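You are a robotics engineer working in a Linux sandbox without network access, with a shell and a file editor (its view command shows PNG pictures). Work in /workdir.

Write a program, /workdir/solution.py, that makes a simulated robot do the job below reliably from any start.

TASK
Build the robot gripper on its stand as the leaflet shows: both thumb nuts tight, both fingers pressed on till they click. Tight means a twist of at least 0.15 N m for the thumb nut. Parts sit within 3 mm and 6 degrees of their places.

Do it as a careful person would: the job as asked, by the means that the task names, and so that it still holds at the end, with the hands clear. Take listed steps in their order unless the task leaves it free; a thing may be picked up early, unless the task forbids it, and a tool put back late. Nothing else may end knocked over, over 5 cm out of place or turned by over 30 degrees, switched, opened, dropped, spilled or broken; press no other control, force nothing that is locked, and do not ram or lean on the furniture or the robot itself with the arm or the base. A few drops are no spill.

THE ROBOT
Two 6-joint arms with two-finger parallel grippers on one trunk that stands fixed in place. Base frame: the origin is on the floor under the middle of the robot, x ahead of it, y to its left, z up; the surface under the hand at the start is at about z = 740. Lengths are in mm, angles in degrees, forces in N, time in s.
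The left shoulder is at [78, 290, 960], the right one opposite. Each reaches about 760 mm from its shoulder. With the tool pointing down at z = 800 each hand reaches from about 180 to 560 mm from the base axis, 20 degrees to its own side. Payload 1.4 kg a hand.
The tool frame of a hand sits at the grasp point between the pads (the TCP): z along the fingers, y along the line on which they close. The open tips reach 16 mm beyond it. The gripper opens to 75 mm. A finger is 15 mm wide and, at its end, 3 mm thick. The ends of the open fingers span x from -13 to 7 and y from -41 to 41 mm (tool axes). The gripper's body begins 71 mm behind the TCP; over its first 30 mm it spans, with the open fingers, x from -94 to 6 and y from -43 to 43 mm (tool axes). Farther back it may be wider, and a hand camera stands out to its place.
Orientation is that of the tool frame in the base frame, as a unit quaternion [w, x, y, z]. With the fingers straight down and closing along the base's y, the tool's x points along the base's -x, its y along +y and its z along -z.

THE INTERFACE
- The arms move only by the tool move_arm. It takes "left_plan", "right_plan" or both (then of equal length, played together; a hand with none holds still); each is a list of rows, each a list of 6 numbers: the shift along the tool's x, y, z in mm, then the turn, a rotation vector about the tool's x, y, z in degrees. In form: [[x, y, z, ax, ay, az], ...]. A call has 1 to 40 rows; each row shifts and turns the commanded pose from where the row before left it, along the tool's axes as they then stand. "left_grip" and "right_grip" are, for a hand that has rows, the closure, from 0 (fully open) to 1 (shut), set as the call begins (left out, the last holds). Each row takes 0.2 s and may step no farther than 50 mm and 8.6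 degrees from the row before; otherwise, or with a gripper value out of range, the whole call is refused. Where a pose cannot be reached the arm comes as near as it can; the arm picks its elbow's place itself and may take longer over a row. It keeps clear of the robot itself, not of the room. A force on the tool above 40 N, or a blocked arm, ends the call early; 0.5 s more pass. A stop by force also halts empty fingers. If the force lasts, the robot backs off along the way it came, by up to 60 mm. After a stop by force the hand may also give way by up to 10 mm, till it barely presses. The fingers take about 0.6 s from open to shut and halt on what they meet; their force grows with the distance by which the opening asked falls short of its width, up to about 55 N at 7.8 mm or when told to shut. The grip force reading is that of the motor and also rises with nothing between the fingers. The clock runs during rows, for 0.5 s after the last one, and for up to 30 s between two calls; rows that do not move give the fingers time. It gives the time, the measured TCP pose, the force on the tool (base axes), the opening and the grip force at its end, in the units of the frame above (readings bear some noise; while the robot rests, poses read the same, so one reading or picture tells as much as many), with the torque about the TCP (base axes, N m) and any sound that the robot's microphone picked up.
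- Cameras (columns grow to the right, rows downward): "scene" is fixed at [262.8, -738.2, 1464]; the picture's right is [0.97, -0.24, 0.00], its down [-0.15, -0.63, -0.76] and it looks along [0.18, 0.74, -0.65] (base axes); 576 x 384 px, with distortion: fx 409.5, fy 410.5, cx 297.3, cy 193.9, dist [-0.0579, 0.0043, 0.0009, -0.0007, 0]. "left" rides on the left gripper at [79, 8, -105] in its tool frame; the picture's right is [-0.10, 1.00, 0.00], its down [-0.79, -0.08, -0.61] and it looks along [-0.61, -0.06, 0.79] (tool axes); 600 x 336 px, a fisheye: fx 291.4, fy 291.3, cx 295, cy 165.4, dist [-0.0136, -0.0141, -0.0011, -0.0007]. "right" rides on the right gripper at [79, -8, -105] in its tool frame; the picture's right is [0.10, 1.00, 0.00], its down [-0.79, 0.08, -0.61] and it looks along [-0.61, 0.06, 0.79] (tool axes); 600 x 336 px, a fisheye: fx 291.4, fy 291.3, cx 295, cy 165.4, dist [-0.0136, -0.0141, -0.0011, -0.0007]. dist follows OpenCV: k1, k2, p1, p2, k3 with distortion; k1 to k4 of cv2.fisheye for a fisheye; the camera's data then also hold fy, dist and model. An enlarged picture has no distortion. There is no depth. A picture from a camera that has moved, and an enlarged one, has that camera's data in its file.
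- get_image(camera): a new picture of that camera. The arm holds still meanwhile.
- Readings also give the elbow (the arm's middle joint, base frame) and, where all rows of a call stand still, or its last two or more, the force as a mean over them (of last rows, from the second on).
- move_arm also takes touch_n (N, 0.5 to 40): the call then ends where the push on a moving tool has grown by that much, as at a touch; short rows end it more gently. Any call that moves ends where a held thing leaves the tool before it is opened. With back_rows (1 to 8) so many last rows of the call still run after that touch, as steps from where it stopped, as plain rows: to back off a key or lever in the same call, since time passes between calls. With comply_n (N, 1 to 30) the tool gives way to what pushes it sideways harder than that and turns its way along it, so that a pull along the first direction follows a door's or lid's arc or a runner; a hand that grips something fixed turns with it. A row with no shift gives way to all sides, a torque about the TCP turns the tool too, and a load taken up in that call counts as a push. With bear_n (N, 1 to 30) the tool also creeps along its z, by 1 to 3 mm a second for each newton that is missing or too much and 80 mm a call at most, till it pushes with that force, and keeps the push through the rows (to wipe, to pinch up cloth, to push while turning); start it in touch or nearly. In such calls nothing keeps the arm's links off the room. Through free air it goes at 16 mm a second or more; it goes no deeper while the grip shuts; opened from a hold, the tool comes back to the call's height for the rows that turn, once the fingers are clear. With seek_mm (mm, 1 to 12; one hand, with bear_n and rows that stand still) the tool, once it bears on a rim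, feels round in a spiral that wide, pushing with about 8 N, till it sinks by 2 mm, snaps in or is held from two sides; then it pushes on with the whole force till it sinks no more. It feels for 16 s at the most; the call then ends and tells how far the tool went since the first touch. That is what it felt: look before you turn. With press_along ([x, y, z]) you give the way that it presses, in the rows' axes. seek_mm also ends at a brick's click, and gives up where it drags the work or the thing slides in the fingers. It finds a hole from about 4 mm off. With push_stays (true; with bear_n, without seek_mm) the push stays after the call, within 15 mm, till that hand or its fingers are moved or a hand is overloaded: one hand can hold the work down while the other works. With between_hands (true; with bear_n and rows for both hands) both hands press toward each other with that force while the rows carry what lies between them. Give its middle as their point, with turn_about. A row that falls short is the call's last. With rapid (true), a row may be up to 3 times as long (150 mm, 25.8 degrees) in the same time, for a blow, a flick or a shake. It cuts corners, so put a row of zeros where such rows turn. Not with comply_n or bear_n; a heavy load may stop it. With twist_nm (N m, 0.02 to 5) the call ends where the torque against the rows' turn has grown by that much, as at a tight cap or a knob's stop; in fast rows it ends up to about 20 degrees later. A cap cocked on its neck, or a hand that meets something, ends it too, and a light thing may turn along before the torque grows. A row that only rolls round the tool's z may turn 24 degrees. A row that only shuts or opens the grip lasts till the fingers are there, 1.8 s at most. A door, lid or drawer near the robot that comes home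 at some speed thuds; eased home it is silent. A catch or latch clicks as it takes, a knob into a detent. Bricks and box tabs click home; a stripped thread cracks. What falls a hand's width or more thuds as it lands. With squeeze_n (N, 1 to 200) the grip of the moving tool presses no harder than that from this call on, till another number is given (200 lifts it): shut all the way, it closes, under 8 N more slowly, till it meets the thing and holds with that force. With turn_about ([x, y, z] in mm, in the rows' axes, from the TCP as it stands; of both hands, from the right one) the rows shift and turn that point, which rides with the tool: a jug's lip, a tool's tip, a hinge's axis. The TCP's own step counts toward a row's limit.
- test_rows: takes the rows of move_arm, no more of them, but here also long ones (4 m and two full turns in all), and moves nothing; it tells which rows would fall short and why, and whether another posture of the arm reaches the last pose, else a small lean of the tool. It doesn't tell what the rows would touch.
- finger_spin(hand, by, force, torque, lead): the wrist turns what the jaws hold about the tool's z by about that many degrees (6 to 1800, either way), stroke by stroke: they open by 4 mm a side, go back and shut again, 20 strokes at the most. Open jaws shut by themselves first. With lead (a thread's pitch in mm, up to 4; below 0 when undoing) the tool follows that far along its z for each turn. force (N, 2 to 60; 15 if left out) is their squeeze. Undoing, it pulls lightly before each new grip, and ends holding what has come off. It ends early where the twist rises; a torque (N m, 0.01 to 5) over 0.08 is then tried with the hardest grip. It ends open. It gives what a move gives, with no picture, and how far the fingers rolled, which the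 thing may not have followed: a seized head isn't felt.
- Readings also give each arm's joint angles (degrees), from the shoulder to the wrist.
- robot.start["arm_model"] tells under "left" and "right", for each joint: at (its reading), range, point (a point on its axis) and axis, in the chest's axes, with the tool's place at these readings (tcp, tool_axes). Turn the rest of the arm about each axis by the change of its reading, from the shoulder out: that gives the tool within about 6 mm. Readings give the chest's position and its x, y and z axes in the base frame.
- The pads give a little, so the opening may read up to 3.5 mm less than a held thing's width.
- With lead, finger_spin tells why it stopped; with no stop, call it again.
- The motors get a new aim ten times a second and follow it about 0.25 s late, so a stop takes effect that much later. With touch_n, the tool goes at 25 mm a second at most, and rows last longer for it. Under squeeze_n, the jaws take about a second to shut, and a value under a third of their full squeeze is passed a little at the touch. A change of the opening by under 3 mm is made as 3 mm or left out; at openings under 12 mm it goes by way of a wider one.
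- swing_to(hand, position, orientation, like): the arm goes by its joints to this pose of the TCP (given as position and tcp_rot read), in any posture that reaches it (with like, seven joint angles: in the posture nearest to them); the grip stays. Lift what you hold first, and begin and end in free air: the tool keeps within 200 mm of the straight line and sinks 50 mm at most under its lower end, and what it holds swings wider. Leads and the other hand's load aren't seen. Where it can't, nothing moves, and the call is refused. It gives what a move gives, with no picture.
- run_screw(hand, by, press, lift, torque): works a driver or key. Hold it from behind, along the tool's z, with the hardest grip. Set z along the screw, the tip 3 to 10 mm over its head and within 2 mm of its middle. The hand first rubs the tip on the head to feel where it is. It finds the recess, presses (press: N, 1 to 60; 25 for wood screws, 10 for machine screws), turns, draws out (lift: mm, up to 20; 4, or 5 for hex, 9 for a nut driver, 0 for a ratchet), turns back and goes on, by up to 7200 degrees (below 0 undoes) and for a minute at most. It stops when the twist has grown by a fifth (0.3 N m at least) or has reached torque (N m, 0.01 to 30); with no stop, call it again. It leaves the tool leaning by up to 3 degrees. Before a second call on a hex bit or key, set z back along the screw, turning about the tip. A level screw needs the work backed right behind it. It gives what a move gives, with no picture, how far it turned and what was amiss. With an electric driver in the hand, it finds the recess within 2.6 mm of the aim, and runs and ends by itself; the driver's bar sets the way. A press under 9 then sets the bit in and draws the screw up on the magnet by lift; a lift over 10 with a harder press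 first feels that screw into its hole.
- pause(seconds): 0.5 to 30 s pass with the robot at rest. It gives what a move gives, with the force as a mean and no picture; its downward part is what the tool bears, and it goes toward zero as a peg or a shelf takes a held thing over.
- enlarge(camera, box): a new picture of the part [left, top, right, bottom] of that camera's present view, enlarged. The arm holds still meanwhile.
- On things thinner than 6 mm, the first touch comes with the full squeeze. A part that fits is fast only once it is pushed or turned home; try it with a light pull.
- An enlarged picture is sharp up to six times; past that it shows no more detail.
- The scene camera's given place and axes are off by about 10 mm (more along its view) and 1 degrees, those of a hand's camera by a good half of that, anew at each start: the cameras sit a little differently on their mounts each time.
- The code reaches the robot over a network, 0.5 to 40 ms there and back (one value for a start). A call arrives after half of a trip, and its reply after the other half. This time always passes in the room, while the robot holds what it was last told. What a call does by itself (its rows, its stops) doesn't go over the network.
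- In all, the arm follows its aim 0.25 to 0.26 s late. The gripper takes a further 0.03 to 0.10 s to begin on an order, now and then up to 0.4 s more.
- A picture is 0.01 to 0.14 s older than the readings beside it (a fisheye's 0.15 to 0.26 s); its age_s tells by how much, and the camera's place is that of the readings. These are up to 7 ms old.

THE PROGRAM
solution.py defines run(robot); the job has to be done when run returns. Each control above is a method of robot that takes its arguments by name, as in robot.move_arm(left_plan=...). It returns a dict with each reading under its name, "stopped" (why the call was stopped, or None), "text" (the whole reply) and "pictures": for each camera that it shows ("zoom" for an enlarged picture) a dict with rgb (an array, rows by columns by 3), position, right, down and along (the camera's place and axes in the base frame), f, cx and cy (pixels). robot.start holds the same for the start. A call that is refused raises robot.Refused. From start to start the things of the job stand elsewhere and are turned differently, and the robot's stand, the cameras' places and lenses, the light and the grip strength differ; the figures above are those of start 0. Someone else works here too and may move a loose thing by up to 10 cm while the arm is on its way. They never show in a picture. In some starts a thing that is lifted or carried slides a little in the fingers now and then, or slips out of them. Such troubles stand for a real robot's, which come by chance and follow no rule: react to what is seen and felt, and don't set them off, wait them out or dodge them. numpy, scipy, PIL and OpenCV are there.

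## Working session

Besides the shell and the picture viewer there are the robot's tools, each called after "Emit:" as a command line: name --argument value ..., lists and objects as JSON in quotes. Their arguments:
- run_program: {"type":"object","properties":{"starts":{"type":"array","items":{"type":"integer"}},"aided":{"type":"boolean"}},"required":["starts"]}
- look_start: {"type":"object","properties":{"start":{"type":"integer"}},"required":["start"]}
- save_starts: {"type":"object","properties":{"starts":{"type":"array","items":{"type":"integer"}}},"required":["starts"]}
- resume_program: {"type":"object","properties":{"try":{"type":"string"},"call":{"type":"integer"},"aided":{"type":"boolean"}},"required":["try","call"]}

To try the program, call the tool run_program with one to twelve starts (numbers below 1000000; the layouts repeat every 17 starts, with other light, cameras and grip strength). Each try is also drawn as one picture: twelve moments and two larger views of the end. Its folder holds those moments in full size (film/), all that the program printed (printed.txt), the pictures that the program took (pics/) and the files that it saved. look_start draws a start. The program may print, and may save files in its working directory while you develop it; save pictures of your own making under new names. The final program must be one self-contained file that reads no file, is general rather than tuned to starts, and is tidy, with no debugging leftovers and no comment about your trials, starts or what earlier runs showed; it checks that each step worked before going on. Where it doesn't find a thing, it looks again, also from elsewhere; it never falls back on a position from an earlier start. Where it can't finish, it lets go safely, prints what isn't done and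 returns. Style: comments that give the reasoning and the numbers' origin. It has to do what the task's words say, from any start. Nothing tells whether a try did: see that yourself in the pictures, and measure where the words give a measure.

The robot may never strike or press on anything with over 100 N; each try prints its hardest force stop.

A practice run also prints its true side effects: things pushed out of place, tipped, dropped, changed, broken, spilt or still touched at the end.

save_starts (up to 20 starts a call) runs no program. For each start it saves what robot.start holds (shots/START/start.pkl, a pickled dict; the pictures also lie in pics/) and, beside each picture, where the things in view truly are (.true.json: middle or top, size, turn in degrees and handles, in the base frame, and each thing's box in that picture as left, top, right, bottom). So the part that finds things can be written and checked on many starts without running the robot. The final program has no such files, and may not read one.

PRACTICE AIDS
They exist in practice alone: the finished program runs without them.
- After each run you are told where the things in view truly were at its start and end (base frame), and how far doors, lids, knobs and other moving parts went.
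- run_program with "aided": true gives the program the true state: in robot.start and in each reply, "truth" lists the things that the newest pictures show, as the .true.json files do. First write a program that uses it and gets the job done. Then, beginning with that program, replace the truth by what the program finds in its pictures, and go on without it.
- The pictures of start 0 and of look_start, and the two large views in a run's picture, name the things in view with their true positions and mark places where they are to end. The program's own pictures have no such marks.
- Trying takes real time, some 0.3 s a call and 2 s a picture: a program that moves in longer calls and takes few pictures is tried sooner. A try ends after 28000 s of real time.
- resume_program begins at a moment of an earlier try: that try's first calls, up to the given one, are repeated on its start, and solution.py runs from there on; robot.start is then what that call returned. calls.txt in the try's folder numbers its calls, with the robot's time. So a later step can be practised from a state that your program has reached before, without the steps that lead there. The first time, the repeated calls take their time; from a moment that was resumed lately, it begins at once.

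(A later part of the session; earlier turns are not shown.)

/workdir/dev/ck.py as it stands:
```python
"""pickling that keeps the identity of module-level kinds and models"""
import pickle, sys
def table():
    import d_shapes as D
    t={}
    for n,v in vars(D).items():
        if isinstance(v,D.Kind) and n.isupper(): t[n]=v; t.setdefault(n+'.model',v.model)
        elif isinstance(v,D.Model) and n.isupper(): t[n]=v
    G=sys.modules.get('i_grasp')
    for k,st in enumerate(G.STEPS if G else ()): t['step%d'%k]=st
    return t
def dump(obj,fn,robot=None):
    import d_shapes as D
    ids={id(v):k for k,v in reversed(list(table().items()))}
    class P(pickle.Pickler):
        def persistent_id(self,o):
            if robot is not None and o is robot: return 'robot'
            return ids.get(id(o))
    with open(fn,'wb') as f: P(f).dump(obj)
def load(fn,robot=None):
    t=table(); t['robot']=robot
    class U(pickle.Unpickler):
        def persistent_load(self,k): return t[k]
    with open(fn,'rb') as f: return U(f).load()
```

```bash
cd /workdir; cat src/d_shapes.py; cat src/k_tilt.py
```

```text
from c_chain import *
from functools import lru_cache


# ----------------------------------------------------------------------------------------------
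# The kit. All sizes are in mm and were measured by fitting these shapes to enlarged pictures.
# A part's frame has its origin in the middle of its underside, as it sits in the finished gripper.
# The stand's frame: x to the robot's right, y away from the robot, z up.
# ----------------------------------------------------------------------------------------------

STUDS = (-61.0, 61.0)
FEET = 2.0  # the stand's plate, and with it its frame, lies this high over the table

STAND = Model(
    [block(74.8, 44.8, (0, 5.8), "navy"), Rod(0, 0, 25.5, 5.8, 27, "steel"),
     block(71.9, 27.9, (27, 33.9), "steel"), block(68.4, 24.45, (33.9, 36.1), "steel"),
     block(68.4, 24.45, (36.1, 37.6), "steel", taper=1.6),
     Rod(0, 0, 19, 37.6, 47.6, "steel"), Rod(32, 0, 10.85, 37.6, 45.4, "black"),
     block((-36.17, -27.83), 20.4, (37.6, 48.3), "black"),
     block(11.55, (-69.55, -46.45), (30.2, 44.2), "steel"), block(11.55, (-69.55, -25), (26.45, 30.2), "steel")]
    + [Rod(x, y, 4.7, 5.8, 9.1, "steel") for x in (-64, 64) for y in (-35, 35)]
    + [rod for x in STUDS for rod in (Rod(x, 0, 2.91, 37.6, 102.7, "steel"), Rod(x, 0, 2.91, 102.7, 113.9, "bright"),
                                      Rod(x, 0, 2.91, 113.9, 115.3, "bright", top=1.95))],
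    [Rod(0, 0, 15.5, 37.6, 47.6), Rod(32, 0, 8.5, 37.6, 45.4), block((-33.55, -30.45), 17.6, (37.6, 48.3)),
     block(7.8, (-65.8, -50.2), (30.2, 44.2))])

# The wooden holder of board and mast, with the board's slot at its origin; the cover's wooden rest.
HOLDER = Model([block((-20.4, 70.5), 26.2, (0, 5), "wood"), block(6.8, 24.3, (5, 17.6), "wood"),
                block((37.9, 64.1), 13.1, (5, 17.6), "wood")])
REST = Model([block(55, 25, (0, 4), "wood", drawn=False)]
             + [block(x, 25, (4, 18), "wood", drawn=False) for x in ((-55, -45), (45, 55))])

# The leaflet: an A3 card that leans back by 30 degrees over a foot. Its origin is at its lower edge.
EASEL = Hull([(x, y, z) for x in (-210, 210) for y, z in ((0, 0), (0, 3), (148, 260), (185, 0))])


class Kind:
    """A kind of part.

    period: it looks and fits the same after this turn about its z axis (0: it is round).
    grips: (axis on which the jaws close, width, point between their tips, how poor a hold it is).
    rests: the ways it can lie on the table, as rotations.
    key: the tint by which it stands out in a picture; "grey" ones do so only by their edges.
    """

    def __init__(self, name, count, key, model, period, grips, rests, pattern=None):
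        self.name, self.count, self.key, self.model, self.period, self.grips = name, count, key, model, period, grips
        self.mass = 0.02
        self.members = [(self, model, np.eye(4))]  # what is found when this shape is
        self.pattern = pattern or period or 360.0  # the turn after which its picture repeats
        self.turns = np.array([pose(rot_z(a)) for a in np.arange(0, 360, period or 15.0)])
        self.rests = [pose(R, (0, 0, -(model.skin() @ R.T)[:, 2].min())) for R in rests]


X, Y, Z = np.eye(3)
UP, OVER = np.eye(3), rot_x(180)

MOTOR = Kind("motor", 1, "black", Model(
    [Rod(0, 0, 15, 0, 30.6, "steel"), Rod(0, 0, 15, 30.6, 42.3, "black"), Rod(0, 0, 3, 42.3, 56.8, "steel"),
     Rod(0, 0, 3, 56.8, 58, "steel", top=2)]),
    0, [(Y, 30, (0, 0, 31), 0), (Y, 30, (0, 0, 23), 1)], [UP, rot_y(90)])

CAPACITOR = Kind("capacitor", 1, "blue", Model([Rod(0, 0, 8, 0, 29.6, "blue"), Rod(0, 0, 6.5, 29, 29.7, "bright")]),
                 0, [(Y, 16, (0, 0, 21), 0), (Y, 16, (0, 0, 25), 2)], [UP, rot_y(90), OVER])

BOARD = Kind("driver board", 1, "green", Model([block(1.05, 17, (0, 36), "green"), block(3.95, 9, (15.6, 30.4), "black")]),
             180, [(X, 8, (0, 0, 25), 0), (X, 8, (0, 0, 30), 1), (Y, 34, (0, 0, 27), 1)], [rot_y(90), rot_y(90) @ rot_y(10)])

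SHELL = Kind("shell", 1, "grey", Model([block(72, 28, (0, 46), "cream")], [block(69, 25, (-1, 47))]),
             180, [(Y, 56, (0, 0, 34), 0), (Y, 56, (-20, 0, 36), 2), (Y, 56, (20, 0, 36), 2), (Z, 46, (0, 16, 23), 3),
                   (X, 3, (70.5, 0, 36), 4), (X, 3, (-70.5, 0, 36), 4)],
             [UP, rot_x(90)])

DECK = Kind("deck", 1, "grey", Model(
    [block(72, 28, (0, 6), "slate"), block(72, (24.7, 28), (6, 16.6), "slate"), block(72, (-28, -24.7), (6, 16.6), "slate"),
     block((24, 72), 10.9, (6, 16.6), "slate"), block((-72, -24), 10.9, (6, 16.6), "slate")],
    [Rod(x, 0, 3.55, 0, 16.6) for x in STUDS] + [Rod(0, 0, 4.9, 0, 6)]),
    180, [(Y, 56, (0, 0, 11.5), 0), (Z, 16.6, (0, 22, 8.3), 3), (Z, 16.6, (0, -22, 8.3), 3)],
    [UP, OVER, rot_x(90)])

PINION = Kind("pinion", 1, "brass", Model(
    [Rod(0, 0, 11.1, 0, 9, "brass"), Rod(0, 0, 7, 9, 20, "brass")]
    + [Hull(apply(pose(rot_z(a)), [(r, s * w, z) for r, w in ((10.8, 1.27), (13.75, 0.6)) for s in (-1, 1) for z in (0, 9)]),
            "brass") for a in range(0, 360, 18)], [Rod(0, 0, 3.33, 0, 20)]),
    0, [(Y, 14, (0, 0, 19.5), 0), (Y, 14, (0, 0, 21.5), 2)], [UP, OVER, rot_y(90), rot_y(110)], pattern=18.0)

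RACK = Kind("rack", 2, "grey", Model(
    [block(41, (-6.25, 3.8), (0, 10), "steel"), block((-13.5, 2.5), (-4.5, 3.3), (10, 22), "steel"),
     block((-11.4, 0.4), (-4.5, 3.3), (22, 32.8), "steel"), block((-11.4, 0.4), (-4.5, 3.3), (32.8, 34), "steel", taper=1.2)]
    + [Hull([(x + s * w, y, z) for y, w in ((3.5, 1.5), (6.4, 0.5)) for s in (-1, 1) for z in (0, 10)], "steel")
       for x in -35 + 3.92 * np.arange(20)]),
    360, [(Y, 8, (-5.5, -0.6, 21), 0), (X, 16, (-5.5, -0.6, 20.5), 0.5), (Y, 8, (-5.5, -0.6, 28), 1), (Z, 10, (12, -1, 5), 3)],
    [UP, rot_x(90), rot_x(-95)])

COVER = Kind("cover", 1, "grey", Model(
    [block(72, 28, (0, 5.8), "steel")],
    [Rod(x, 0, 3.6, 0, 5.8) for x in STUDS] + [Rod(0, 0, 8.4, 0, 5.8), block((1, 51), (13.2, 23.6), (0, 5.8)),
                                               block((-51, -1), (-23.6, -13.2), (0, 5.8))]),
    180, [(Y, 56, (0, 0, 4), 0), (Y, 56, (0, 0, 7), 0.7), (Z, 5.8, (-14, 20, 2.9), 3), (Z, 5.8, (14, -20, 2.9), 3)],
    [UP, OVER])

NUT = Kind("thumb nut", 2, "brass", Model([Rod(0, 0, 7, 0, 7, "brass"), Rod(0, 0, 10.9, 7, 18, "brass")], [Rod(0, 0, 3.28, 0, 18)]),
           0, [(Y, 22, (0, 0, 12), 0)], [UP, OVER, rot_y(90), rot_y(60)])

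FINGER = Kind("finger", 2, "orange", Model(
    [block(8.93, 17.85, (0, 17.3), "orange"), block(4.46, (0.47, 16.45), (17.3, 64.5), "orange"),
     block(4.46, (0.47, 16.45), (64.5, 66), "orange", taper=1.45)],
    [block(6.3, (-14.5, -5.8), (0, 13))]),
    360, [(Y, 16, (0, 8.5, 34), 0), (Y, 16, (0, 8.5, 50), 1), (Y, 36, (0, 0, 11), 1), (X, 9, (0, 8.5, 50), 1),
          (X, 9, (0, 8.5, 32), 1), (X, 18, (0, 0, 11), 0), (Z, 66, (0, 8.5, 33), 3), (Y, 16, (0, 8.5, 60), 3)],
    [rot_y(95.3), rot_y(-95.3), UP, rot_x(-91.7), rot_x(111)])

SLEEVE = np.vstack([block(7.8, 11.35, (0, 22.8)).corners, block(8.4, 9.9, (2.5, 21)).corners])  # with its ribs
PAD = Kind("finger pad", 2, "black", Model(
    [Hull(SLEEVE, "black", smooth=True), pebble(7.95, 11.35, (22.6, 25.7), 1.1, "black")], [block(5.1, 8.6, (0, 22.8))]),
    180, [(X, 16, (0, 0, 16), 0), (Y, 23, (0, 0, 16), 0.5), (X, 16, (0, 0, 13), 1), (Y, 23, (0, 0, 13), 1.5)],
    [UP, OVER, rot_y(90), rot_x(90)])

MAST = Kind("mast", 1, "grey", Model([block(7, 7, (0, 58.5), "steel"), block(7, 7, (58.5, 60), "steel", taper=1.5)]),
            90, [(Y, 14, (0, 0, 48), 0), (Y, 14, (0, 0, 54), 1), (Y, 14, (0, 0, 36), 1)], [UP, rot_y(90)])

CAMERA = Kind("camera", 1, "black", Model(
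    [block(21, 11.9, (0, 8.9), "black"), block(20.75, 11.5, (8.9, 23.6), "black")]
    + [Rod(x, 0, 6.05, 23.6, 25.6, "bright") for x in (-12, 12)],
    [block(7.6, 7.6, (0, 8.9))] + [Rod(x, 0, 4.35, 25.4, 25.6) for x in (-12, 12)]),
    180, [(Y, 24, (0, 0, 14), 0), (X, 42, (0, 0, 14), 0), (Y, 24, (0, 0, 11.5), 1), (X, 42, (0, 0, 11.5), 1)],
    [UP, OVER, rot_x(90), rot_y(90)])

# Masses in kg, from the arm's sag under the heavier parts; the others weigh too little to matter.
MOTOR.mass, SHELL.mass, DECK.mass, COVER.mass = 0.12, 0.06, 0.18, 0.11

KINDS = [MOTOR, CAPACITOR, BOARD, SHELL, DECK, PINION, RACK, COVER, NUT, FINGER, PAD, MAST, CAMERA]

# Board, mast and cover are laid out on wooden fixtures, and are looked for together with these.
HELD_UP = [(BOARD, BOARD.model, shift(0, 0, 5.7)), (MAST, MAST.model, shift(51, 0, 5.7))]
FULL_HOLDER = Kind("holder", 0, "wood", Model(HOLDER.pieces + [
    Hull(apply(T, piece.corners), piece.tint) for _, model, T in HELD_UP for piece in model.pieces]), 360, [], [UP])
FULL_HOLDER.members = HELD_UP + [(None, HOLDER, np.eye(4))]
FULL_REST = Kind("rest", 0, "grey", COVER.model, 180, [], [])
FULL_REST.rests, FULL_REST.members = [shift(0, 0, 18)], [(COVER, COVER.model, np.eye(4)), (None, REST, shift(0, 0, -18))]

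HOLDER_SET, REST_SET = {HOLDER, BOARD.model, MAST.model}, {REST, COVER.model}

# How the kit is laid out: the fingers lie on a side and all else stands upright.
LAID_OUT = [(kind, kind.rests[:2 if kind is FINGER else 1]) for kind in KINDS + [FULL_HOLDER, FULL_REST]
            if kind not in (BOARD, MAST, COVER)]
ANY_WAY = ([(kind, kind.rests) for kind in KINDS + [FULL_HOLDER, FULL_REST]]
           + [(BOARD, [shift(0, 0, 5.7)]), (MAST, [shift(0, 0, 5.7)]), (COVER, FULL_REST.rests)])


# ----------------------------------------------------------------------------------------------
# The robot's hand, in the tool frame, measured in the same way from the other hand's camera.
# ----------------------------------------------------------------------------------------------

OPEN = 75.0
PINCH = np.array([0.5, 0.0, 9.0])  # the middle of the jaws' last 14 mm, where they hold a small part

# Sections through a jaw: z, the x of its slanted back edge, its inner face at front and back, its
# outer face. The last three count from the tips' inner faces.
JAW_SECTIONS = [(16, -5.45, 0, -0.3, 2.8), (-10.7, -30, 1.88, 0.94, 7.5), (-47, -60.9, 4.43, 2.69, 22.8),
                (-53, -94, 4.8, 2.5, 23), (-60, -94, 4.8, 2.5, 23)]


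def jaw_pieces(width, sides=(-1, 1)):
    rings = [[(6.5, front, z), (back, rear, z), (6.5, outer, z), (back, outer, z)]
             for z, back, front, rear, outer in JAW_SECTIONS]
    return [Hull([(x, s * (width / 2 + y), z) for x, y, z in a + b], "jaw", drawn=k < 2)
            for s in sides for k, (a, b) in enumerate(zip(rings, rings[1:]))]


ONE_JAW = Model(jaw_pieces(0, sides=(1,)))
PALM = Model([block((-88, 2), 45, (-76, -54), drawn=False), block((-90, -15), 29, (-200, -76), drawn=False)])
CAMERA_BOOM = Model([block((70, 104), 25, (-131, -96)), block((-15, 70), 12, (-118, -102))])


@lru_cache(maxsize=64)
def hand_model(width):
    """The hand as a picture shows it, at an opening in mm."""
    return Model(jaw_pieces(width) + PALM.pieces)
from k_screw import *


# ----------------------------------------------------------------------------------------------
# Righting the fingers. A finger with its pad overhangs its rack, and tips inward by the 4 degrees
# that the rack's play allows, which is 5 mm at the pad. It stands upright only once the rack lies
# against the channel's inner wall, where friction holds it.
# ----------------------------------------------------------------------------------------------

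PAD_MISS = 2.0  # mm: the task allows 3, and two cameras measure to about 0.5
PAD_OPENING = 52.0  # clears a pad that is 6 mm off its place by 8 mm
RACK_TEETH = np.array([0, 0, -57.0])  # their height in a pad's frame


class Righter(Screwer):
    def map_upright(self, step):
        """Put a pad, its finger and its rack on the map as upright, wherever they are along the channel."""
        slid = shift(*self.slide(step.on, self.placed[step.on]))
        for lower in (step.on.on, step.on, step):
            self.placed[lower].pose = slid @ lower.nominal(self)

    def pad_miss(self, cameras, step):
        """Look how far a pad's middle is off its place, with its finger: along the channel, and inward."""
        self.map_upright(step)
        self.observe(cameras, self.placed[step], step, 0.7, 25)
        miss = apply(inv(step.nominal(self)) @ step.seat(self), PAD.model.middle)[:2]
        LOG('FINAL', PAD_STEPS.index(step), miss, delta_of(inv(step.on.on.nominal(self)) @ self.placed[step.on.on].pose), self.offset(self.placed[step], step)[1])  # dev
        return miss

    def flank_pad(self, step):
        """Bring a hand's open jaws to both sides of a pad, across the channel. Gives the cameras, that
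        hand's first, and the tool's pose in the pad's frame."""
        self.map_upright(step)
        pad, across = self.placed[step], Holds([hold for hold in holds_of(PAD).found if abs(hold[0][1, 1]) > 0.9])
        _, h, site = self.easiest_grip(pad, pad.pose, across)
        if not site:
            raise Stuck("no hand gets at the finger pad")
        arm, tool = site.arm, site.choice(h)[1]
        hold, backed = inv(pad.pose) @ tool, tool @ shift(0, 0, -STANDOFF)
        cameras = [arm] + self.post_watcher(arm, [tool, backed], pad, shift(0, 0, -15) @ pad.pose)
        arm.forget_fix()
        self.travel(arm, arm.chain.joints(backed), PAD_OPENING, rest=0)
        arm.find_aim()
        self.pad_miss(cameras, step)
        arm.glide(tool, 16, rest=2)
        return cameras, hold

    def bring_tips(self, arm, goal):
        """Bring the jaws' tips to within half a millimetre of a point, sideways."""
        for _ in range(3):
            tips = apply(arm.tool(), PINCH)
            if norm((goal - tips) / [0.5, 0.5, 2]) < 1:
                break
            arm.nudge(tips, np.r_[goal - tips, 0, 0, 0], np.array([0.4, 0.4, 1.5, 2, 2, 2]))

    def wedge(self, arm, step, hold, along):
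        """Slide the pad in the jaws to a place along the channel, and push its rack to the wall. Gives how
        far inward of upright that leaves the pad."""
        place = step.nominal(self)
        miss = lambda: apply(inv(place) @ arm.tool() @ inv(hold), PAD.model.middle)[:2] - [along, 0]
        for force in (1.5, 2.0, 3.0):  # N: the rack's friction is about 0.3, and that of the arm's joints hides 1
            if abs(miss()[0]) > 1:
                self.bring_tips(arm, apply(arm.tool(), PINCH) - miss()[0] * place[:3, 0])
            arm.push(apply(place, RACK_TEETH), force * place[:3, 1], 2)
            LOG(' pushed', force, miss(), arm.width)  # dev
            if abs(miss()[0]) < 1.2 and miss()[1] > 0.3:
                break
        return miss()[1]

    def right_finger(self, step):
        """Grip a pad with its finger tipped a little outward, and wedge its rack. The play between the parts
        lets the pad come in by some 4 mm meanwhile, less if the hand leans outward. It should end just inward
        of upright, since from outward the finger would fall back with a swing. Gives the pad's miss."""
        cameras, hold = self.flank_pad(step)
        arm, outward = cameras[0], 1.5
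        miss = self.pad_miss(cameras, step)
        for _ in range(5):
            if norm(miss) <= PAD_MISS or arm.lost_aim:
                break
            tool = step.nominal(self) @ about(PAD.model.middle, np.array([miss[0], -2.4, 0, outward, 0, 0])) @ hold
            arm.glide(tool, 4)
            self.bring_tips(arm, apply(tool, PINCH))
            arm.wait(4, opening=0, squeeze_n=SQUEEZE)
            # The finger trails its pad by half a millimetre.
            inward = self.wedge(arm, step, hold, -0.5 * np.sign(miss[0]) * (abs(miss[0]) > 1.1))
            outward = np.clip(outward + inward - 1.4, -1, 7)
            arm.relax(2)
            arm.wait(8, PAD_OPENING)
            arm.find_aim()
            miss = self.pad_miss(cameras, step)
        self.retreat(arm)
        return miss
```

```bash
cd /workdir; cat dev/lg.sh; sh dev/lg.sh 051_start136 1020 1078 'zzz' | cut -c1-260; cat src/e_arm.py
```

```text
# lg.sh run [from] [to] [grep -v pattern]
f=$(ls -d /workdir/runs/$1*/ | head -1)log.txt
awk -v a=${2:-0} -v b=${3:-99999} '($1+0>=a && $1+0<=b) || $1+0==0' $f | grep -v -E "${4:-ZZZZ}" | sed -E 's/ +/ /g; s/\[ /[/g; s/-?0\. ( |\])/0\1/g; s/\. /  /g; s/ +/ /g; s/ \]/]/g; s/^ //' | cut -c1-230
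1021 1354.1 observe [came:549/0.80 mast:71/0.69 stand:318/0.83 shel:129/0.98 deck:160/0.90 pini:31/0.08 cove:316/0.91 came:306/0.74 mast:85/0.77 stand:196/0.75 shel:92/0.74 deck:106/0.77 cove:94/0.78 thum:26/0.48] [1.9 0.3 -0.5 -0
1021 1354.1 guesses [0.69 0.35]
1021 1354.1 SEATED camera [-0.33 -0.11 -0.52 -0.06 -0.21 1.13] 0.69
1021 1354.1 checkpoint 17 cpu 136.52
1025 1364.6 watcher True 3121 200 258.52 0.05 -0.13
1027 1364.6 observe [fing:110/0.92 fing:197/0.87 shel:40/0.95 deck:57/0.54 cove:169/0.67 thum:29/0.73 thum:86/0.71 fing:73/0.82 fing:154/0.83 pini:45/0.11 cove:118/0.86 thum:37/0.97] [-0.5 -0.2 0.5 -0.2 -0.5 -0 -0.3 0.5 -0 1.1 0.2
1027 1364.6 FINAL 0 [0.68 0.6] [0.32 -0.58 0.22 -0.86 0.24 -0.09] [0.33 -0.19 0.15 -0.41 0.61 0.07]
1030 1371.2 watcher True 3560 200 301.07 0.25 0.05
1032 1371.2 observe [fing:107/0.81 fing:183/0.80 pini:43/0.05 cove:68/0.69 thum:78/0.77 thum:63/0.94 fing:64/0.94 fing:125/0.81 cove:34/0.75 thum:62/0.86] [0.2 0.2 -0 -0.2 0.1 1.6 -0 0.1 -0.6 -0.2 0.2 0.7] [-0.6 0.1 0.3]
1032 1371.2 FINAL 1 [-1.81 2.74] [-1.88 -0.23 0.25 -2.25 0.23 0.71] [0.48 0.16 0.6 0.04 0.38 0.92]
1033 1376.5 watcher True 3395 200 310.60 0.12 -0.05
1037 1381.0 observe [fing:83/0.83 fing:175/0.74 cove:84/0.74 thum:38/0.80 fing:77/0.84 fing:174/0.83 pini:42/0.11 cove:141/0.89 thum:68/0.96] [-0 0.3 0.1 -0.3 0.2 0 0.5 0.7 -0.2 0.1 -0.1 0.6] [-0.6 0.1 0.3]
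1037 1381.0 FINAL 1 [-2.15 2.42] [-1.88 -0.12 0.38 -1.92 -0.06 0.55] [0.49 0.01 0.28 -0.31 0.1 -0.54]
1040 1383.5 observe [fing:78/0.76 fing:168/0.71 cove:63/0.78 thum:41/0.81 fing:52/0.82 fing:177/0.84 pini:44/0.07 cove:141/0.91 thum:68/0.96] [0.5 -0.3 -0.2 -0.9 0.3 -0 -0.1 -0.1 -0.4 -0.1 -0.2 0.6] [-0.7 -0 0.2]
1040 1383.5 FINAL 1 [-2.2 2.73] [-1.74 -0.08 0.44 -2.12 -0.19 0.59] [0.46 -0 0.29 -1.07 0.43 -0.6]
1042 1386.4 nudge [0 0 0 -0.53 -0.6 0] [-0.06 0.07 -0.32 -0.46 -0.76 0.09]
1043 1387.6 nudge [0 0.18 0 0 0 0.86] [-0.03 0.29 0.01 0.01 0.04 0.56]
1044 1388.7 nudge [0 -0.1 0 0 -0.15 0.24] [-0.02 -0.39 0.3 -0.36 0 0.61]
1046 1392.1 nudge [0 0.25 0 -0.51 -1.04 0] [-0.03 0.35 -0.17 0.03 -1 -0.1]
1047 1393.3 nudge [0 0 0 -0.39 -0.19 0] [0.01 -0.06 0.05 -0.09 0.07 -0.01]
1048 1394.4 nudge [0 0 0 -0.33 -0.21 0] [0.09 -0.03 0.08 -0.11 0.01 0.04]
1049 1395.7 pushed 1.50 [0.19 -0.23] 22.40
1050 1397.1 pushed 2.00 [0.51 0.58] 22.40
1055 1401.0 observe [fing:63/0.69 fing:160/0.53 cove:60/0.67 thum:38/0.79 fing:52/0.63 fing:194/0.64 pini:40/0.21 cove:137/0.62 thum:68/0.43] [0.1 -0.4 1.1 -0.1 -0.1 -0.4 -0.2 -0.1 0.5 0.3 -0.2 0.1] [-0.3 0.1 0.1]
1055 1401.0 FINAL 1 [2.35 0.61] [2.71 1.04 -0.65 0.31 -0.24 0.13] [-0.29 0.07 0.61 -0.32 -0.45 -0.51]
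1057 1404.2 nudge [0 -0.23 0 -0.23 -0.36 0] [0.06 -0.1 -0.26 -0.35 -0.31 0.02]
1058 1405.3 nudge [0 0 0 0.36 0.14 0] [0.01 0.02 -0.07 0.32 0.07 -0.05]
1060 1408.8 nudge [0 -0.34 0 0.7 1.4 0] [-0.05 -0.29 0.02 0.5 1.06 0.01]
1061 1409.9 nudge [0 0 0 0.16 0.17 0] [-0.07 0.08 -0.13 0.12 0.04 0.01]
1062 1411.0 nudge [0 0 0 0 0 0.78] [0.01 0.02 -0.06 0.01 0.02 0.46]
1063 1412.3 pushed 1.50 [-0.68 0.26] 22.40
1064 1413.7 pushed 2.00 [-0.55 1] 22.40
1069 1418.5 observe [fing:83/0.63 fing:223/0.32 cove:58/0.65 fing:50/0.48 fing:175/0.74 pini:44/0.22 cove:146/0.61 thum:61/0.38] [-0 -0.6 1.2 1.1 0.1 0 -0.8 0.5 0.3 1.1 -0.4 -1.4] [-0.2 0 0]
1069 1418.5 resought 310/305 [fing:81/0.74 fing:162/0.51 cove:57/0.67 fing:49/0.52 fing:173/0.82 pini:45/0.20 cove:142/0.72 thum:61/0.49] [0.1 -0.9 0.2 0.2 -0.2 -0 -1 -0.1 0.4 -0.1 0 0.1] [-0.1 -0 0.1]
1069 1418.5 FINAL 1 [-1.53 -0.16] [-1.46 0.99 -0.49 0.94 -0.35 -1.34] [-0.4 0.65 0.47 0.98 -0.98 1.33]
1073 1426.1 watcher True 3072 200 230.73 0.55 -0.14
1075 1426.1 observe [fing:82/0.96 fing:181/0.87 pini:41/0.11 cove:186/0.89 thum:64/0.88 fing:58/0.73 fing:132/0.67 thum:54/0.86] [-0.4 -0.7 0.5 0.2 -0.3 0.3 0.4 0.3 -0.2 0.7 -0.1 -0.5] [-0.7 -0.3 0.3]
1075 1426.1 FINAL 0 [0.66 0.97] [0.58 -0.86 0.1 -1.32 -0.06 -0.48] [0.16 -0.13 0.5 0.29 0.37 0.83]
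from d_shapes import *


# ----------------------------------------------------------------------------------------------
# One arm: its readings, its errors, and moves that allow for the friction in its joints.
# ----------------------------------------------------------------------------------------------

# A joint follows only once its aim leads it by a dead band. Degrees, from slow moves both ways all
# over the workspace: a fixed part, and a part for each 300 mm of the hand's lever about the joint.
BAND = np.array([0.37, 0.05, 0.30, 0.60, 0.70, 0.58])
BAND_PER_LOAD = np.array([0.0, 0.92, 0.50, 0.90, 0.30, 0.0])
SAG = np.array([0.0, -0.08, -0.18, 0.0, 0.0, 0.0])  # where the middle of the band lies, for each 300 mm
STIFFNESS = np.radians([80.0, 80.0, 80.0, 10.0, 10.0, 10.0]) * 1000  # N mm for each degree of lead

# What sets the true pose apart from the read one, with usual values and their spread: the joints'
# zeros (6), their sag under the hand's weight (6), their play (6), the camera's seat on the hand (6),
# and the shift (3) and tilt (2) of the arm's foot.
USUAL_ERRORS = np.r_[0, 0, -0.5, 0, 0, 0, 0, 0.42, 0.49, 1.13, 1.84, 0, -0.19, -0.05, -0.02, -0.05, -0.12, -0.12,
                     np.zeros(6), 2.77, -0.43, -2.37, 0, -0.86]
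ERROR_SPREAD = np.r_[0.45, 0.2, 0.25, 2.7, 1.5, 2.2, 0.01, 0.1, 0.15, 0.2, 0.4, 0.01, np.full(6, 0.03),
                     4, 4, 9, 0.45, 0.45, 0.45, 1.3, 1.3, 1.3, 0.22, 0.22]

# The robot stops a hand that comes near its own body. These balls on the hand (x, y, z, radius) and
# this corner of the shoulder beam (x, lowest z, highest z) match what test_rows tells, to about 12 mm.
GUARD_BALLS = np.array([(-22, 32, -46, 34), (-22, -32, -46, 34), (-73, 0, -149, 46), (79, 0, -125, 15), (0, 0, 0, 6)], float)
GUARD_BEAM = 171, 800, 864
UPPER_ARM_RADIUS = 54


class Halt(Exception):
    """A step can't go on as planned."""


class Arm:
    def __init__(self, robot, side):
        self.robot, self.side = robot, side
        self.told = Chain(robot.start["arm_model"][side], np.array(robot.start["chest position"], float))
        # The readings are best for a hand that hangs 330 mm before its shoulder, whatever the zeros are.
        hanging = pose(rot_y(180), self.told.foot * [1, 1, 0] + [330, 0, 900])
        self.drift = self.told.jacobian(self.told.joints(hanging))[:3]
        self.errors = USUAL_ERRORS.copy()
        self.forget_fix()
        self.lens = robot.start["pictures"][side]
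        self.trim = np.zeros((2, 6))  # what the dead bands lately came to beyond BAND, backward and forward
        self.kick = np.tile([0.12, 0, 0, -0.1, -0.05, 0], (2, 1))  # the same for short pulses
        self.opening = OPEN  # as ordered
        self.greys = []  # the middling colour of each wide picture, which is the table's
        self.held, self.span = None, 0.0  # (thing, its pose in the tool frame), and its width there
        self.lost_aim = True  # the commanded pose is known only roughly until the next swing_to
        self.snapped = False  # whether the microphone has caught a snap
        self.take(robot.start)
        self.aim = self.read.copy()
        self.told_mount = inv(self.told.tool(self.read)) @ camera_pose(self.lens)

    def take(self, reply):
        """Merge the joint readings (good to 0.04 degrees) with the pose reading (0.15 mm, 0.05 degrees)."""
        q = np.array(reply[self.side + "_joint angles"], float)[JOINTS]
        told = pose(Rotation.from_quat(np.roll(reply[self.side + "_tcp_rot"], -1)).as_matrix(),
                    reply[self.side + "_position"])
        T, weight = self.told.tool(q), np.repeat([0.04 / 0.15, 0.04 / 0.05], 3)
        J = self.told.jacobian(q) * weight[:, None]
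        miss = np.r_[told[:3, 3] - T[:3, 3], turn_of(told[:3, :3] @ T[:3, :3].T)] * weight
        self.read = q + np.linalg.solve(J.T @ J + np.eye(6), J.T @ miss)
        self.width = float(reply[self.side + "_width"])
        self.force = np.array(reply[self.side + "_contact_force"], float)
        self.moment = np.array(reply[self.side + "_moment"], float)
        self.reply = reply
        self.snapped = self.snapped or "snap" in reply.get("text", "")

    # The true pose ---------------------------------------------------------------------------

    def true_chain(self, errors):
        return self.told.as_built(errors[24:27] - self.drift @ errors[:6], errors[27:])

    def forget_fix(self):
        """Close pictures correct the chain for one place and posture; go back to the one for all places."""
        self.chain, self.fixed = self.true_chain(self.errors), False

    def loads(self, q):
        """The lever of the hand's weight about each joint, in units of 300 mm."""
        places, turns = self.told.links(q)
        weight = places[3] + 55 * turns[3][..., 2]
        levers = [np.sum((weight - p) * turns[0][..., 0], -1) for p in places[:3]]
        nod = -self.chain.sign * np.cross(turns[1][..., 0], weight - places[3])[..., 2]
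        return np.stack([0 * nod] + levers + [nod, 0 * nod], -1) / 300

    def band(self, q):
        return BAND + BAND_PER_LOAD * np.abs(self.loads(q))

    def lift(self, q):
        """The lead that bears the part in hand, which the robot's own controller knows nothing of."""
        weight = self.held[0].kind.mass * 9.81 if self.held else 0.0
        return np.degrees(self.told.jacobian(q)[2]) * weight / STIFFNESS

    def at_rest(self):
        """The aims that lie in the middle of the dead bands."""
        return self.read + SAG * self.loads(self.read) + self.lift(self.read)

    def slack(self):
        """Where each joint stands in its play, from -1 to 1."""
        return np.clip((self.aim - self.read) / (0.7 * self.band(self.read)), -1, 1)

    def bias(self, q, slack, errors=None):
        errors = self.errors if errors is None else errors
        return errors[:6] + errors[6:12] * self.loads(q) + errors[12:18] * slack

    def joints(self):
        return self.read + self.bias(self.read, self.slack())

    def tool(self):
        return self.chain.tool(self.joints())

    def mount(self, errors=None):
        return self.told_mount @ delta((self.errors if errors is None else errors)[18:24])

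    def camera(self):
        return self.tool() @ self.mount()

    def margin(self, q):
        """Degrees from true joint angles to the limits, which hold for the read ones; 3 mm to the
        robot's guard count as a degree."""
        read = q - self.errors[:6]
        (shoulder, elbow, _, wrist), turns = self.told.links(np.nan_to_num(read))
        balls = wrist[..., None, :] + (self.told.hand + GUARD_BALLS[:, :3]) @ np.swapaxes(turns[3], -1, -2)
        front, low, high = GUARD_BEAM
        beam = np.hypot(np.maximum(balls[..., 0] - front, 0), np.maximum(np.abs(balls[..., 2] - (low + high) / 2) - (high - low) / 2, 0))
        to, along = balls - shoulder[..., None, :], unit(elbow - shoulder)[..., None, :]
        upper = norm(to - np.maximum((to * along).sum(-1), -60)[..., None] * along) - UPPER_ARM_RADIUS
        return np.minimum(self.chain.margin(read), ((np.minimum(beam, upper) - GUARD_BALLS[:, 3]).min(-1) - 8) / 3)

    # Moves -----------------------------------------------------------------------------------

    def send(self, aims, opening=None, **options):
        """Play commanded joint angles, a row for each; steps that are too long for a row are split.
        Tells whether the call ran to its end."""
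        rows, before, longest = [], self.aim, 3 if options.get("rapid") else 1
        was = self.aim, self.read  # dev
        for aim in aims:
            for count in range(1, 60):
                tools = self.told.tool(np.linspace(before, aim, count + 1))
                steps = np.array([delta_of(inv(a) @ b) for a, b in zip(tools, tools[1:])])
                if norm(steps[:, :3]).max() < 49 * longest and norm(steps[:, 3:]).max() < 8.5 * longest:
                    break
            rows += steps.tolist()
            before = aim
        if opening is not None:
            self.opening = float(np.clip(opening, 0, OPEN))
        for first in range(0, len(rows), 40):
            order = {self.side + "_plan": rows[first:first + 40], self.side + "_grip": 1 - self.opening / OPEN}
            self.take(self.robot.move_arm(**order, **options))
            if self.reply["stopped"] or "out of reach" in self.reply["text"]:
                self.aim, self.lost_aim = self.read.copy(), True
                return False
        self.aim = np.array(before, float)
        DATA('send', side=self.side, was=was, aims=aims, read=self.read, band=self.band(self.read), loads=self.loads(self.read), held=self.held and self.held[0].kind.name, trim=self.trim, force=self.force)  # dev
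        return True

    def lead(self, path):
        """The aims under which the true joints follow a path: each moving joint is led by its dead
        band, and one that has nothing to do keeps its aim. Also gives each joint's last direction."""
        start = self.joints()
        path = np.vstack([start, path])
        moving = np.ptp(path, axis=0) > 0.025
        aims, way, now = [], np.zeros(6), self.aim - start
        for before, q in zip(path, path[1:]):
            way = np.where(moving & (np.abs(q - before) > 0.004), np.sign(q - before), way)
            band = self.band(q) + np.where(way > 0, self.trim[1], self.trim[0])
            aims.append(np.where(way != 0, q - self.bias(q, way) + way * band + self.lift(q), start + now))
        return np.array(aims), way

    def follow(self, path, opening=None, rest=1, free=True, **options):
        """Move along true joint angles, and stand still for rest rows. In free air, what the joints
        fall short by goes into the dead bands for the next move."""
        aims, way = self.lead(path)
        done = self.send(np.vstack([aims, np.tile(aims[-1], (rest, 1))]), opening, **options)
        DATA('follow', goal=path[-1], got=self.joints(), way=way, free=free, rest=rest, J=self.chain.jacobian(self.joints()))  # dev
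        if done and free and rest:
            short = np.clip((path[-1] - self.joints()) * way, -0.5, 0.5)
            self.trim = np.clip(self.trim + 0.35 * short * [way < 0, way > 0], -0.5, 0.5)
        return done

    def paced(self, corners, step=42.0):
        """A joint path through corners, at step mm a row, easing off toward its end."""
        corners = np.vstack([self.joints(), corners])
        fine = np.vstack([np.linspace(a, b, 12, endpoint=False) for a, b in zip(corners, corners[1:])] + [corners[-1]])
        tools = self.chain.tool(fine)
        turned = np.degrees(norm((tools[1:, :3, :3] - tools[:-1, :3, :3]).reshape(-1, 9)) / np.sqrt(2))
        along = np.r_[0, np.cumsum(np.maximum(norm(np.diff(tools[:, :3, 3], axis=0)), 5.6 * turned) + 1e-6)]
        marks, pace = [along[-1]], min(step, 3.0)
        while marks[-1] > 1.3 * pace:
            marks.append(marks[-1] - pace)
            pace = min(step, 2.4 * pace)
        return np.array([np.interp(marks[::-1], along, angle) for angle in fine.T]).T

    def straight(self, goal, start=None):
        """Joint angles along the straight line to a tool pose, 6 mm apart at most."""
        start = self.tool() if start is None else start
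        change = turn_of(goal[:3, :3] @ start[:3, :3].T)
        shares = np.linspace(0, 1, int(max(norm(goal[:3, 3] - start[:3, 3]) / 6, norm(change) / 3)) + 2)[1:]
        path = self.chain.joints(poses(np.array([turn(s * change) for s in shares]) @ start[:3, :3],
                                       start[:3, 3] + np.outer(shares, goal[:3, 3] - start[:3, 3])))
        if self.margin(path).min() < 0.5:
            raise Halt("out of the %s arm's reach" % self.side)
        return path

    def glide(self, goal, step=14.0, opening=None, **options):
        return self.follow(self.paced(self.straight(goal), step), opening, **options)

    def nudge(self, point, miss, tolerance):
        """Make up for a small miss (shift of a point, turn) with as few joints as will do, since each
        adds an error of its own. A joint that is led steadily sticks and then jumps by half a degree, so
        it gets a pulse instead; afterwards all aims rest in the middle of their dead bands."""
        J, miss = self.chain.jacobian(self.joints(), point) / tolerance[:, None], miss / tolerance
        cost, step = miss @ miss, None
        for mask in range(1, 64):
            used = (mask >> np.arange(6)) % 2 == 1
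            tried = np.zeros(6)
            tried[used] = np.linalg.solve(J[:, used].T @ J[:, used] + 0.02 * np.eye(used.sum()), J[:, used].T @ miss)
            left = np.sum((J @ tried - miss) ** 2) + np.sum((J * used * (0.04 + 0.15 * np.abs(tried))) ** 2)
            if left < cost:
                cost, step = left, tried
        if step is None:
            return False
        way, before = np.sign(step), self.joints()
        rest = self.at_rest()
        pulse = rest + way * (self.band(self.read) + np.where(way > 0, self.kick[1], self.kick[0])) + step / 0.75
        self.send([pulse, pulse, rest + step])
        short = np.clip((step - self.joints() + before) * way, -0.3, 0.3)
        self.kick = np.clip(self.kick + 0.8 * short * [way < 0, way > 0], -0.6, 1.0)
        LOG('   nudge', step, self.joints() - before)  # dev
        return True

    def push(self, point, force, rows=4):
        """Lead the joints so far that the hand pushes with a force (N, base axes) at a point."""
        torque = np.degrees(self.chain.jacobian(self.joints(), point)[:3].T @ force)
        aim = self.read + torque / STIFFNESS + np.tanh(torque / STIFFNESS / 0.3) * self.band(self.read)
        return self.send(np.vstack([np.linspace(self.aim, aim, rows + 1)[1:], aim, aim]))

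    def relax(self, rows=1, opening=None):
        """Take the lead off all joints, so that the hand bears on nothing."""
        return self.send(np.linspace(self.aim, self.at_rest(), rows + 1)[1:], opening)

    def wait(self, rows=1, opening=None, **options):
        return self.send(np.tile(self.aim, (rows, 1)), opening, **options)

    def find_aim(self):
        """Rows are steps from the commanded pose, which drifts from the one reckoned here by about 1 mm in
        30 calls, and which a stop leaves unknown. A swing to the very place of the hand fixes it again."""
        aim = self.at_rest()
        T = self.told.tool(aim)
        try:
            self.take(self.robot.swing_to(hand=self.side, position=T[:3, 3].tolist(),
                                          orientation=np.roll(Rotation.from_matrix(T[:3, :3]).as_quat(), 1).tolist(),
                                          like=np.insert(aim, 2, 0).tolist()))
        except self.robot.Refused:
            return
        if not self.reply["stopped"]:
            self.aim, self.lost_aim = aim, False

    # Pictures --------------------------------------------------------------------------------

    def pixel(self, point):
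        """Where a point (camera frame) lies in the plain fisheye picture."""
        angle = np.arctan2(norm(point[..., :2]), point[..., 2])
        bent = angle * (1 + sum(k * angle ** (2 * i + 2) for i, k in enumerate(self.lens["dist"])))
        return self.lens["f"] * bent[..., None] * unit(point[..., :2]) + [self.lens["cx"], self.lens["cy"]]

    def picture(self, centre, radius):
        """An enlarged picture of a ball round centre (base frame), with the state of the arm."""
        seen = apply(inv(self.camera()), centre)
        size = np.array(self.lens["rgb"].shape[1::-1])
        half = np.clip(self.lens["f"] * np.arctan(radius / norm(seen)), 50, size[1] / 2)  # 50: sixfold
        middle = np.clip(self.pixel(seen), half, size - half)
        box = np.r_[middle - half, middle + half].round().astype(int).tolist()
        picture = Picture(self.robot.enlarge(camera=self.side, box=box)["pictures"]["zoom"])
        picture.arm, picture.read, picture.slack = self, self.read.copy(), self.slack()
        picture.pose, picture.hand = self.camera(), (hand_model(round(self.width, 1)), inv(self.mount()))
        if radius >= 100 or not self.greys:
            self.greys.append(np.median(picture.logs[::4, ::4].reshape(-1, 3), 0))
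        picture.grey = np.median(self.greys, 0)
        return picture
```

```bash
cd /workdir; cat dev/kv.py | head -30; ls runs/051_start136/k | awk -F_ '$1>=1036'; python dev/kv.py 051_start136 1040-1069 cols=4 size=480
```

```text
"""kv.py run pattern-or-numbers... [size=] [cols=] [raw] -> tmp/m.png of kept pictures with overlays"""
import sys; sys.path[:0]=['/workdir/src','/workdir/dev']
from viz import *
from i_grasp import *
import ck,glob,os
def loadk(f):
    d=ck.load(f); p=Picture.__new__(Picture); p.rgb=cv2.imdecode(d['jpg'],1)[...,::-1].copy(); p.f=d['f']; p.centre=d['centre']; p.size=np.array(p.rgb.shape[1::-1]); p.pose=d['pose']; p.grey=d['grey']
    p.hand=(hand_model(round(d['width'],1)),inv(d['mount'])); return p,d['solids']
if __name__=='__main__':
    o=dict(a.split('=') for a in sys.argv[2:] if '=' in a); run=glob.glob('/workdir/runs/'+sys.argv[1]+'*')[0]
    fs=sorted(glob.glob(run+'/k/*.pkl'),key=lambda f:int(os.path.basename(f).split('_')[1]))
    sel=[]
    for a in sys.argv[2:]:
        if '=' in a: continue
        if a[0].isdigit():
            lo,hi=(a.split('-')*2)[:2]; sel+=[f for f in fs if int(lo)<=int(os.path.basename(f)[:4])<=int(hi)]
        else: sel+=[f for f in fs if a in os.path.basename(f)]
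    size=int(o.get('size',400)); ims=[]
    for f in sel:
        p,solids=loadk(f); k=size/p.size.max()
        ims.append(overlay(p,[] if o.get('raw') else solids,k,gamma=1))
    mont(ims,int(o.get('cols',3)),labels=[os.path.basename(f)[:-4] for f in sel]); print(len(ims))
1037_281_observe_finger_pad.pkl
1037_282_observe_finger_pad.pkl
1040_283_observe_finger_pad.pkl
1040_284_observe_finger_pad.pkl
1055_285_observe_finger_pad.pkl
1055_286_observe_finger_pad.pkl
1069_287_observe_finger_pad.pkl
1069_288_observe_finger_pad.pkl
1069_289_observe_finger_pad.pkl
1069_290_observe_finger_pad.pkl
1075_291_observe_finger_pad.pkl
1075_292_observe_finger_pad.pkl
8
```

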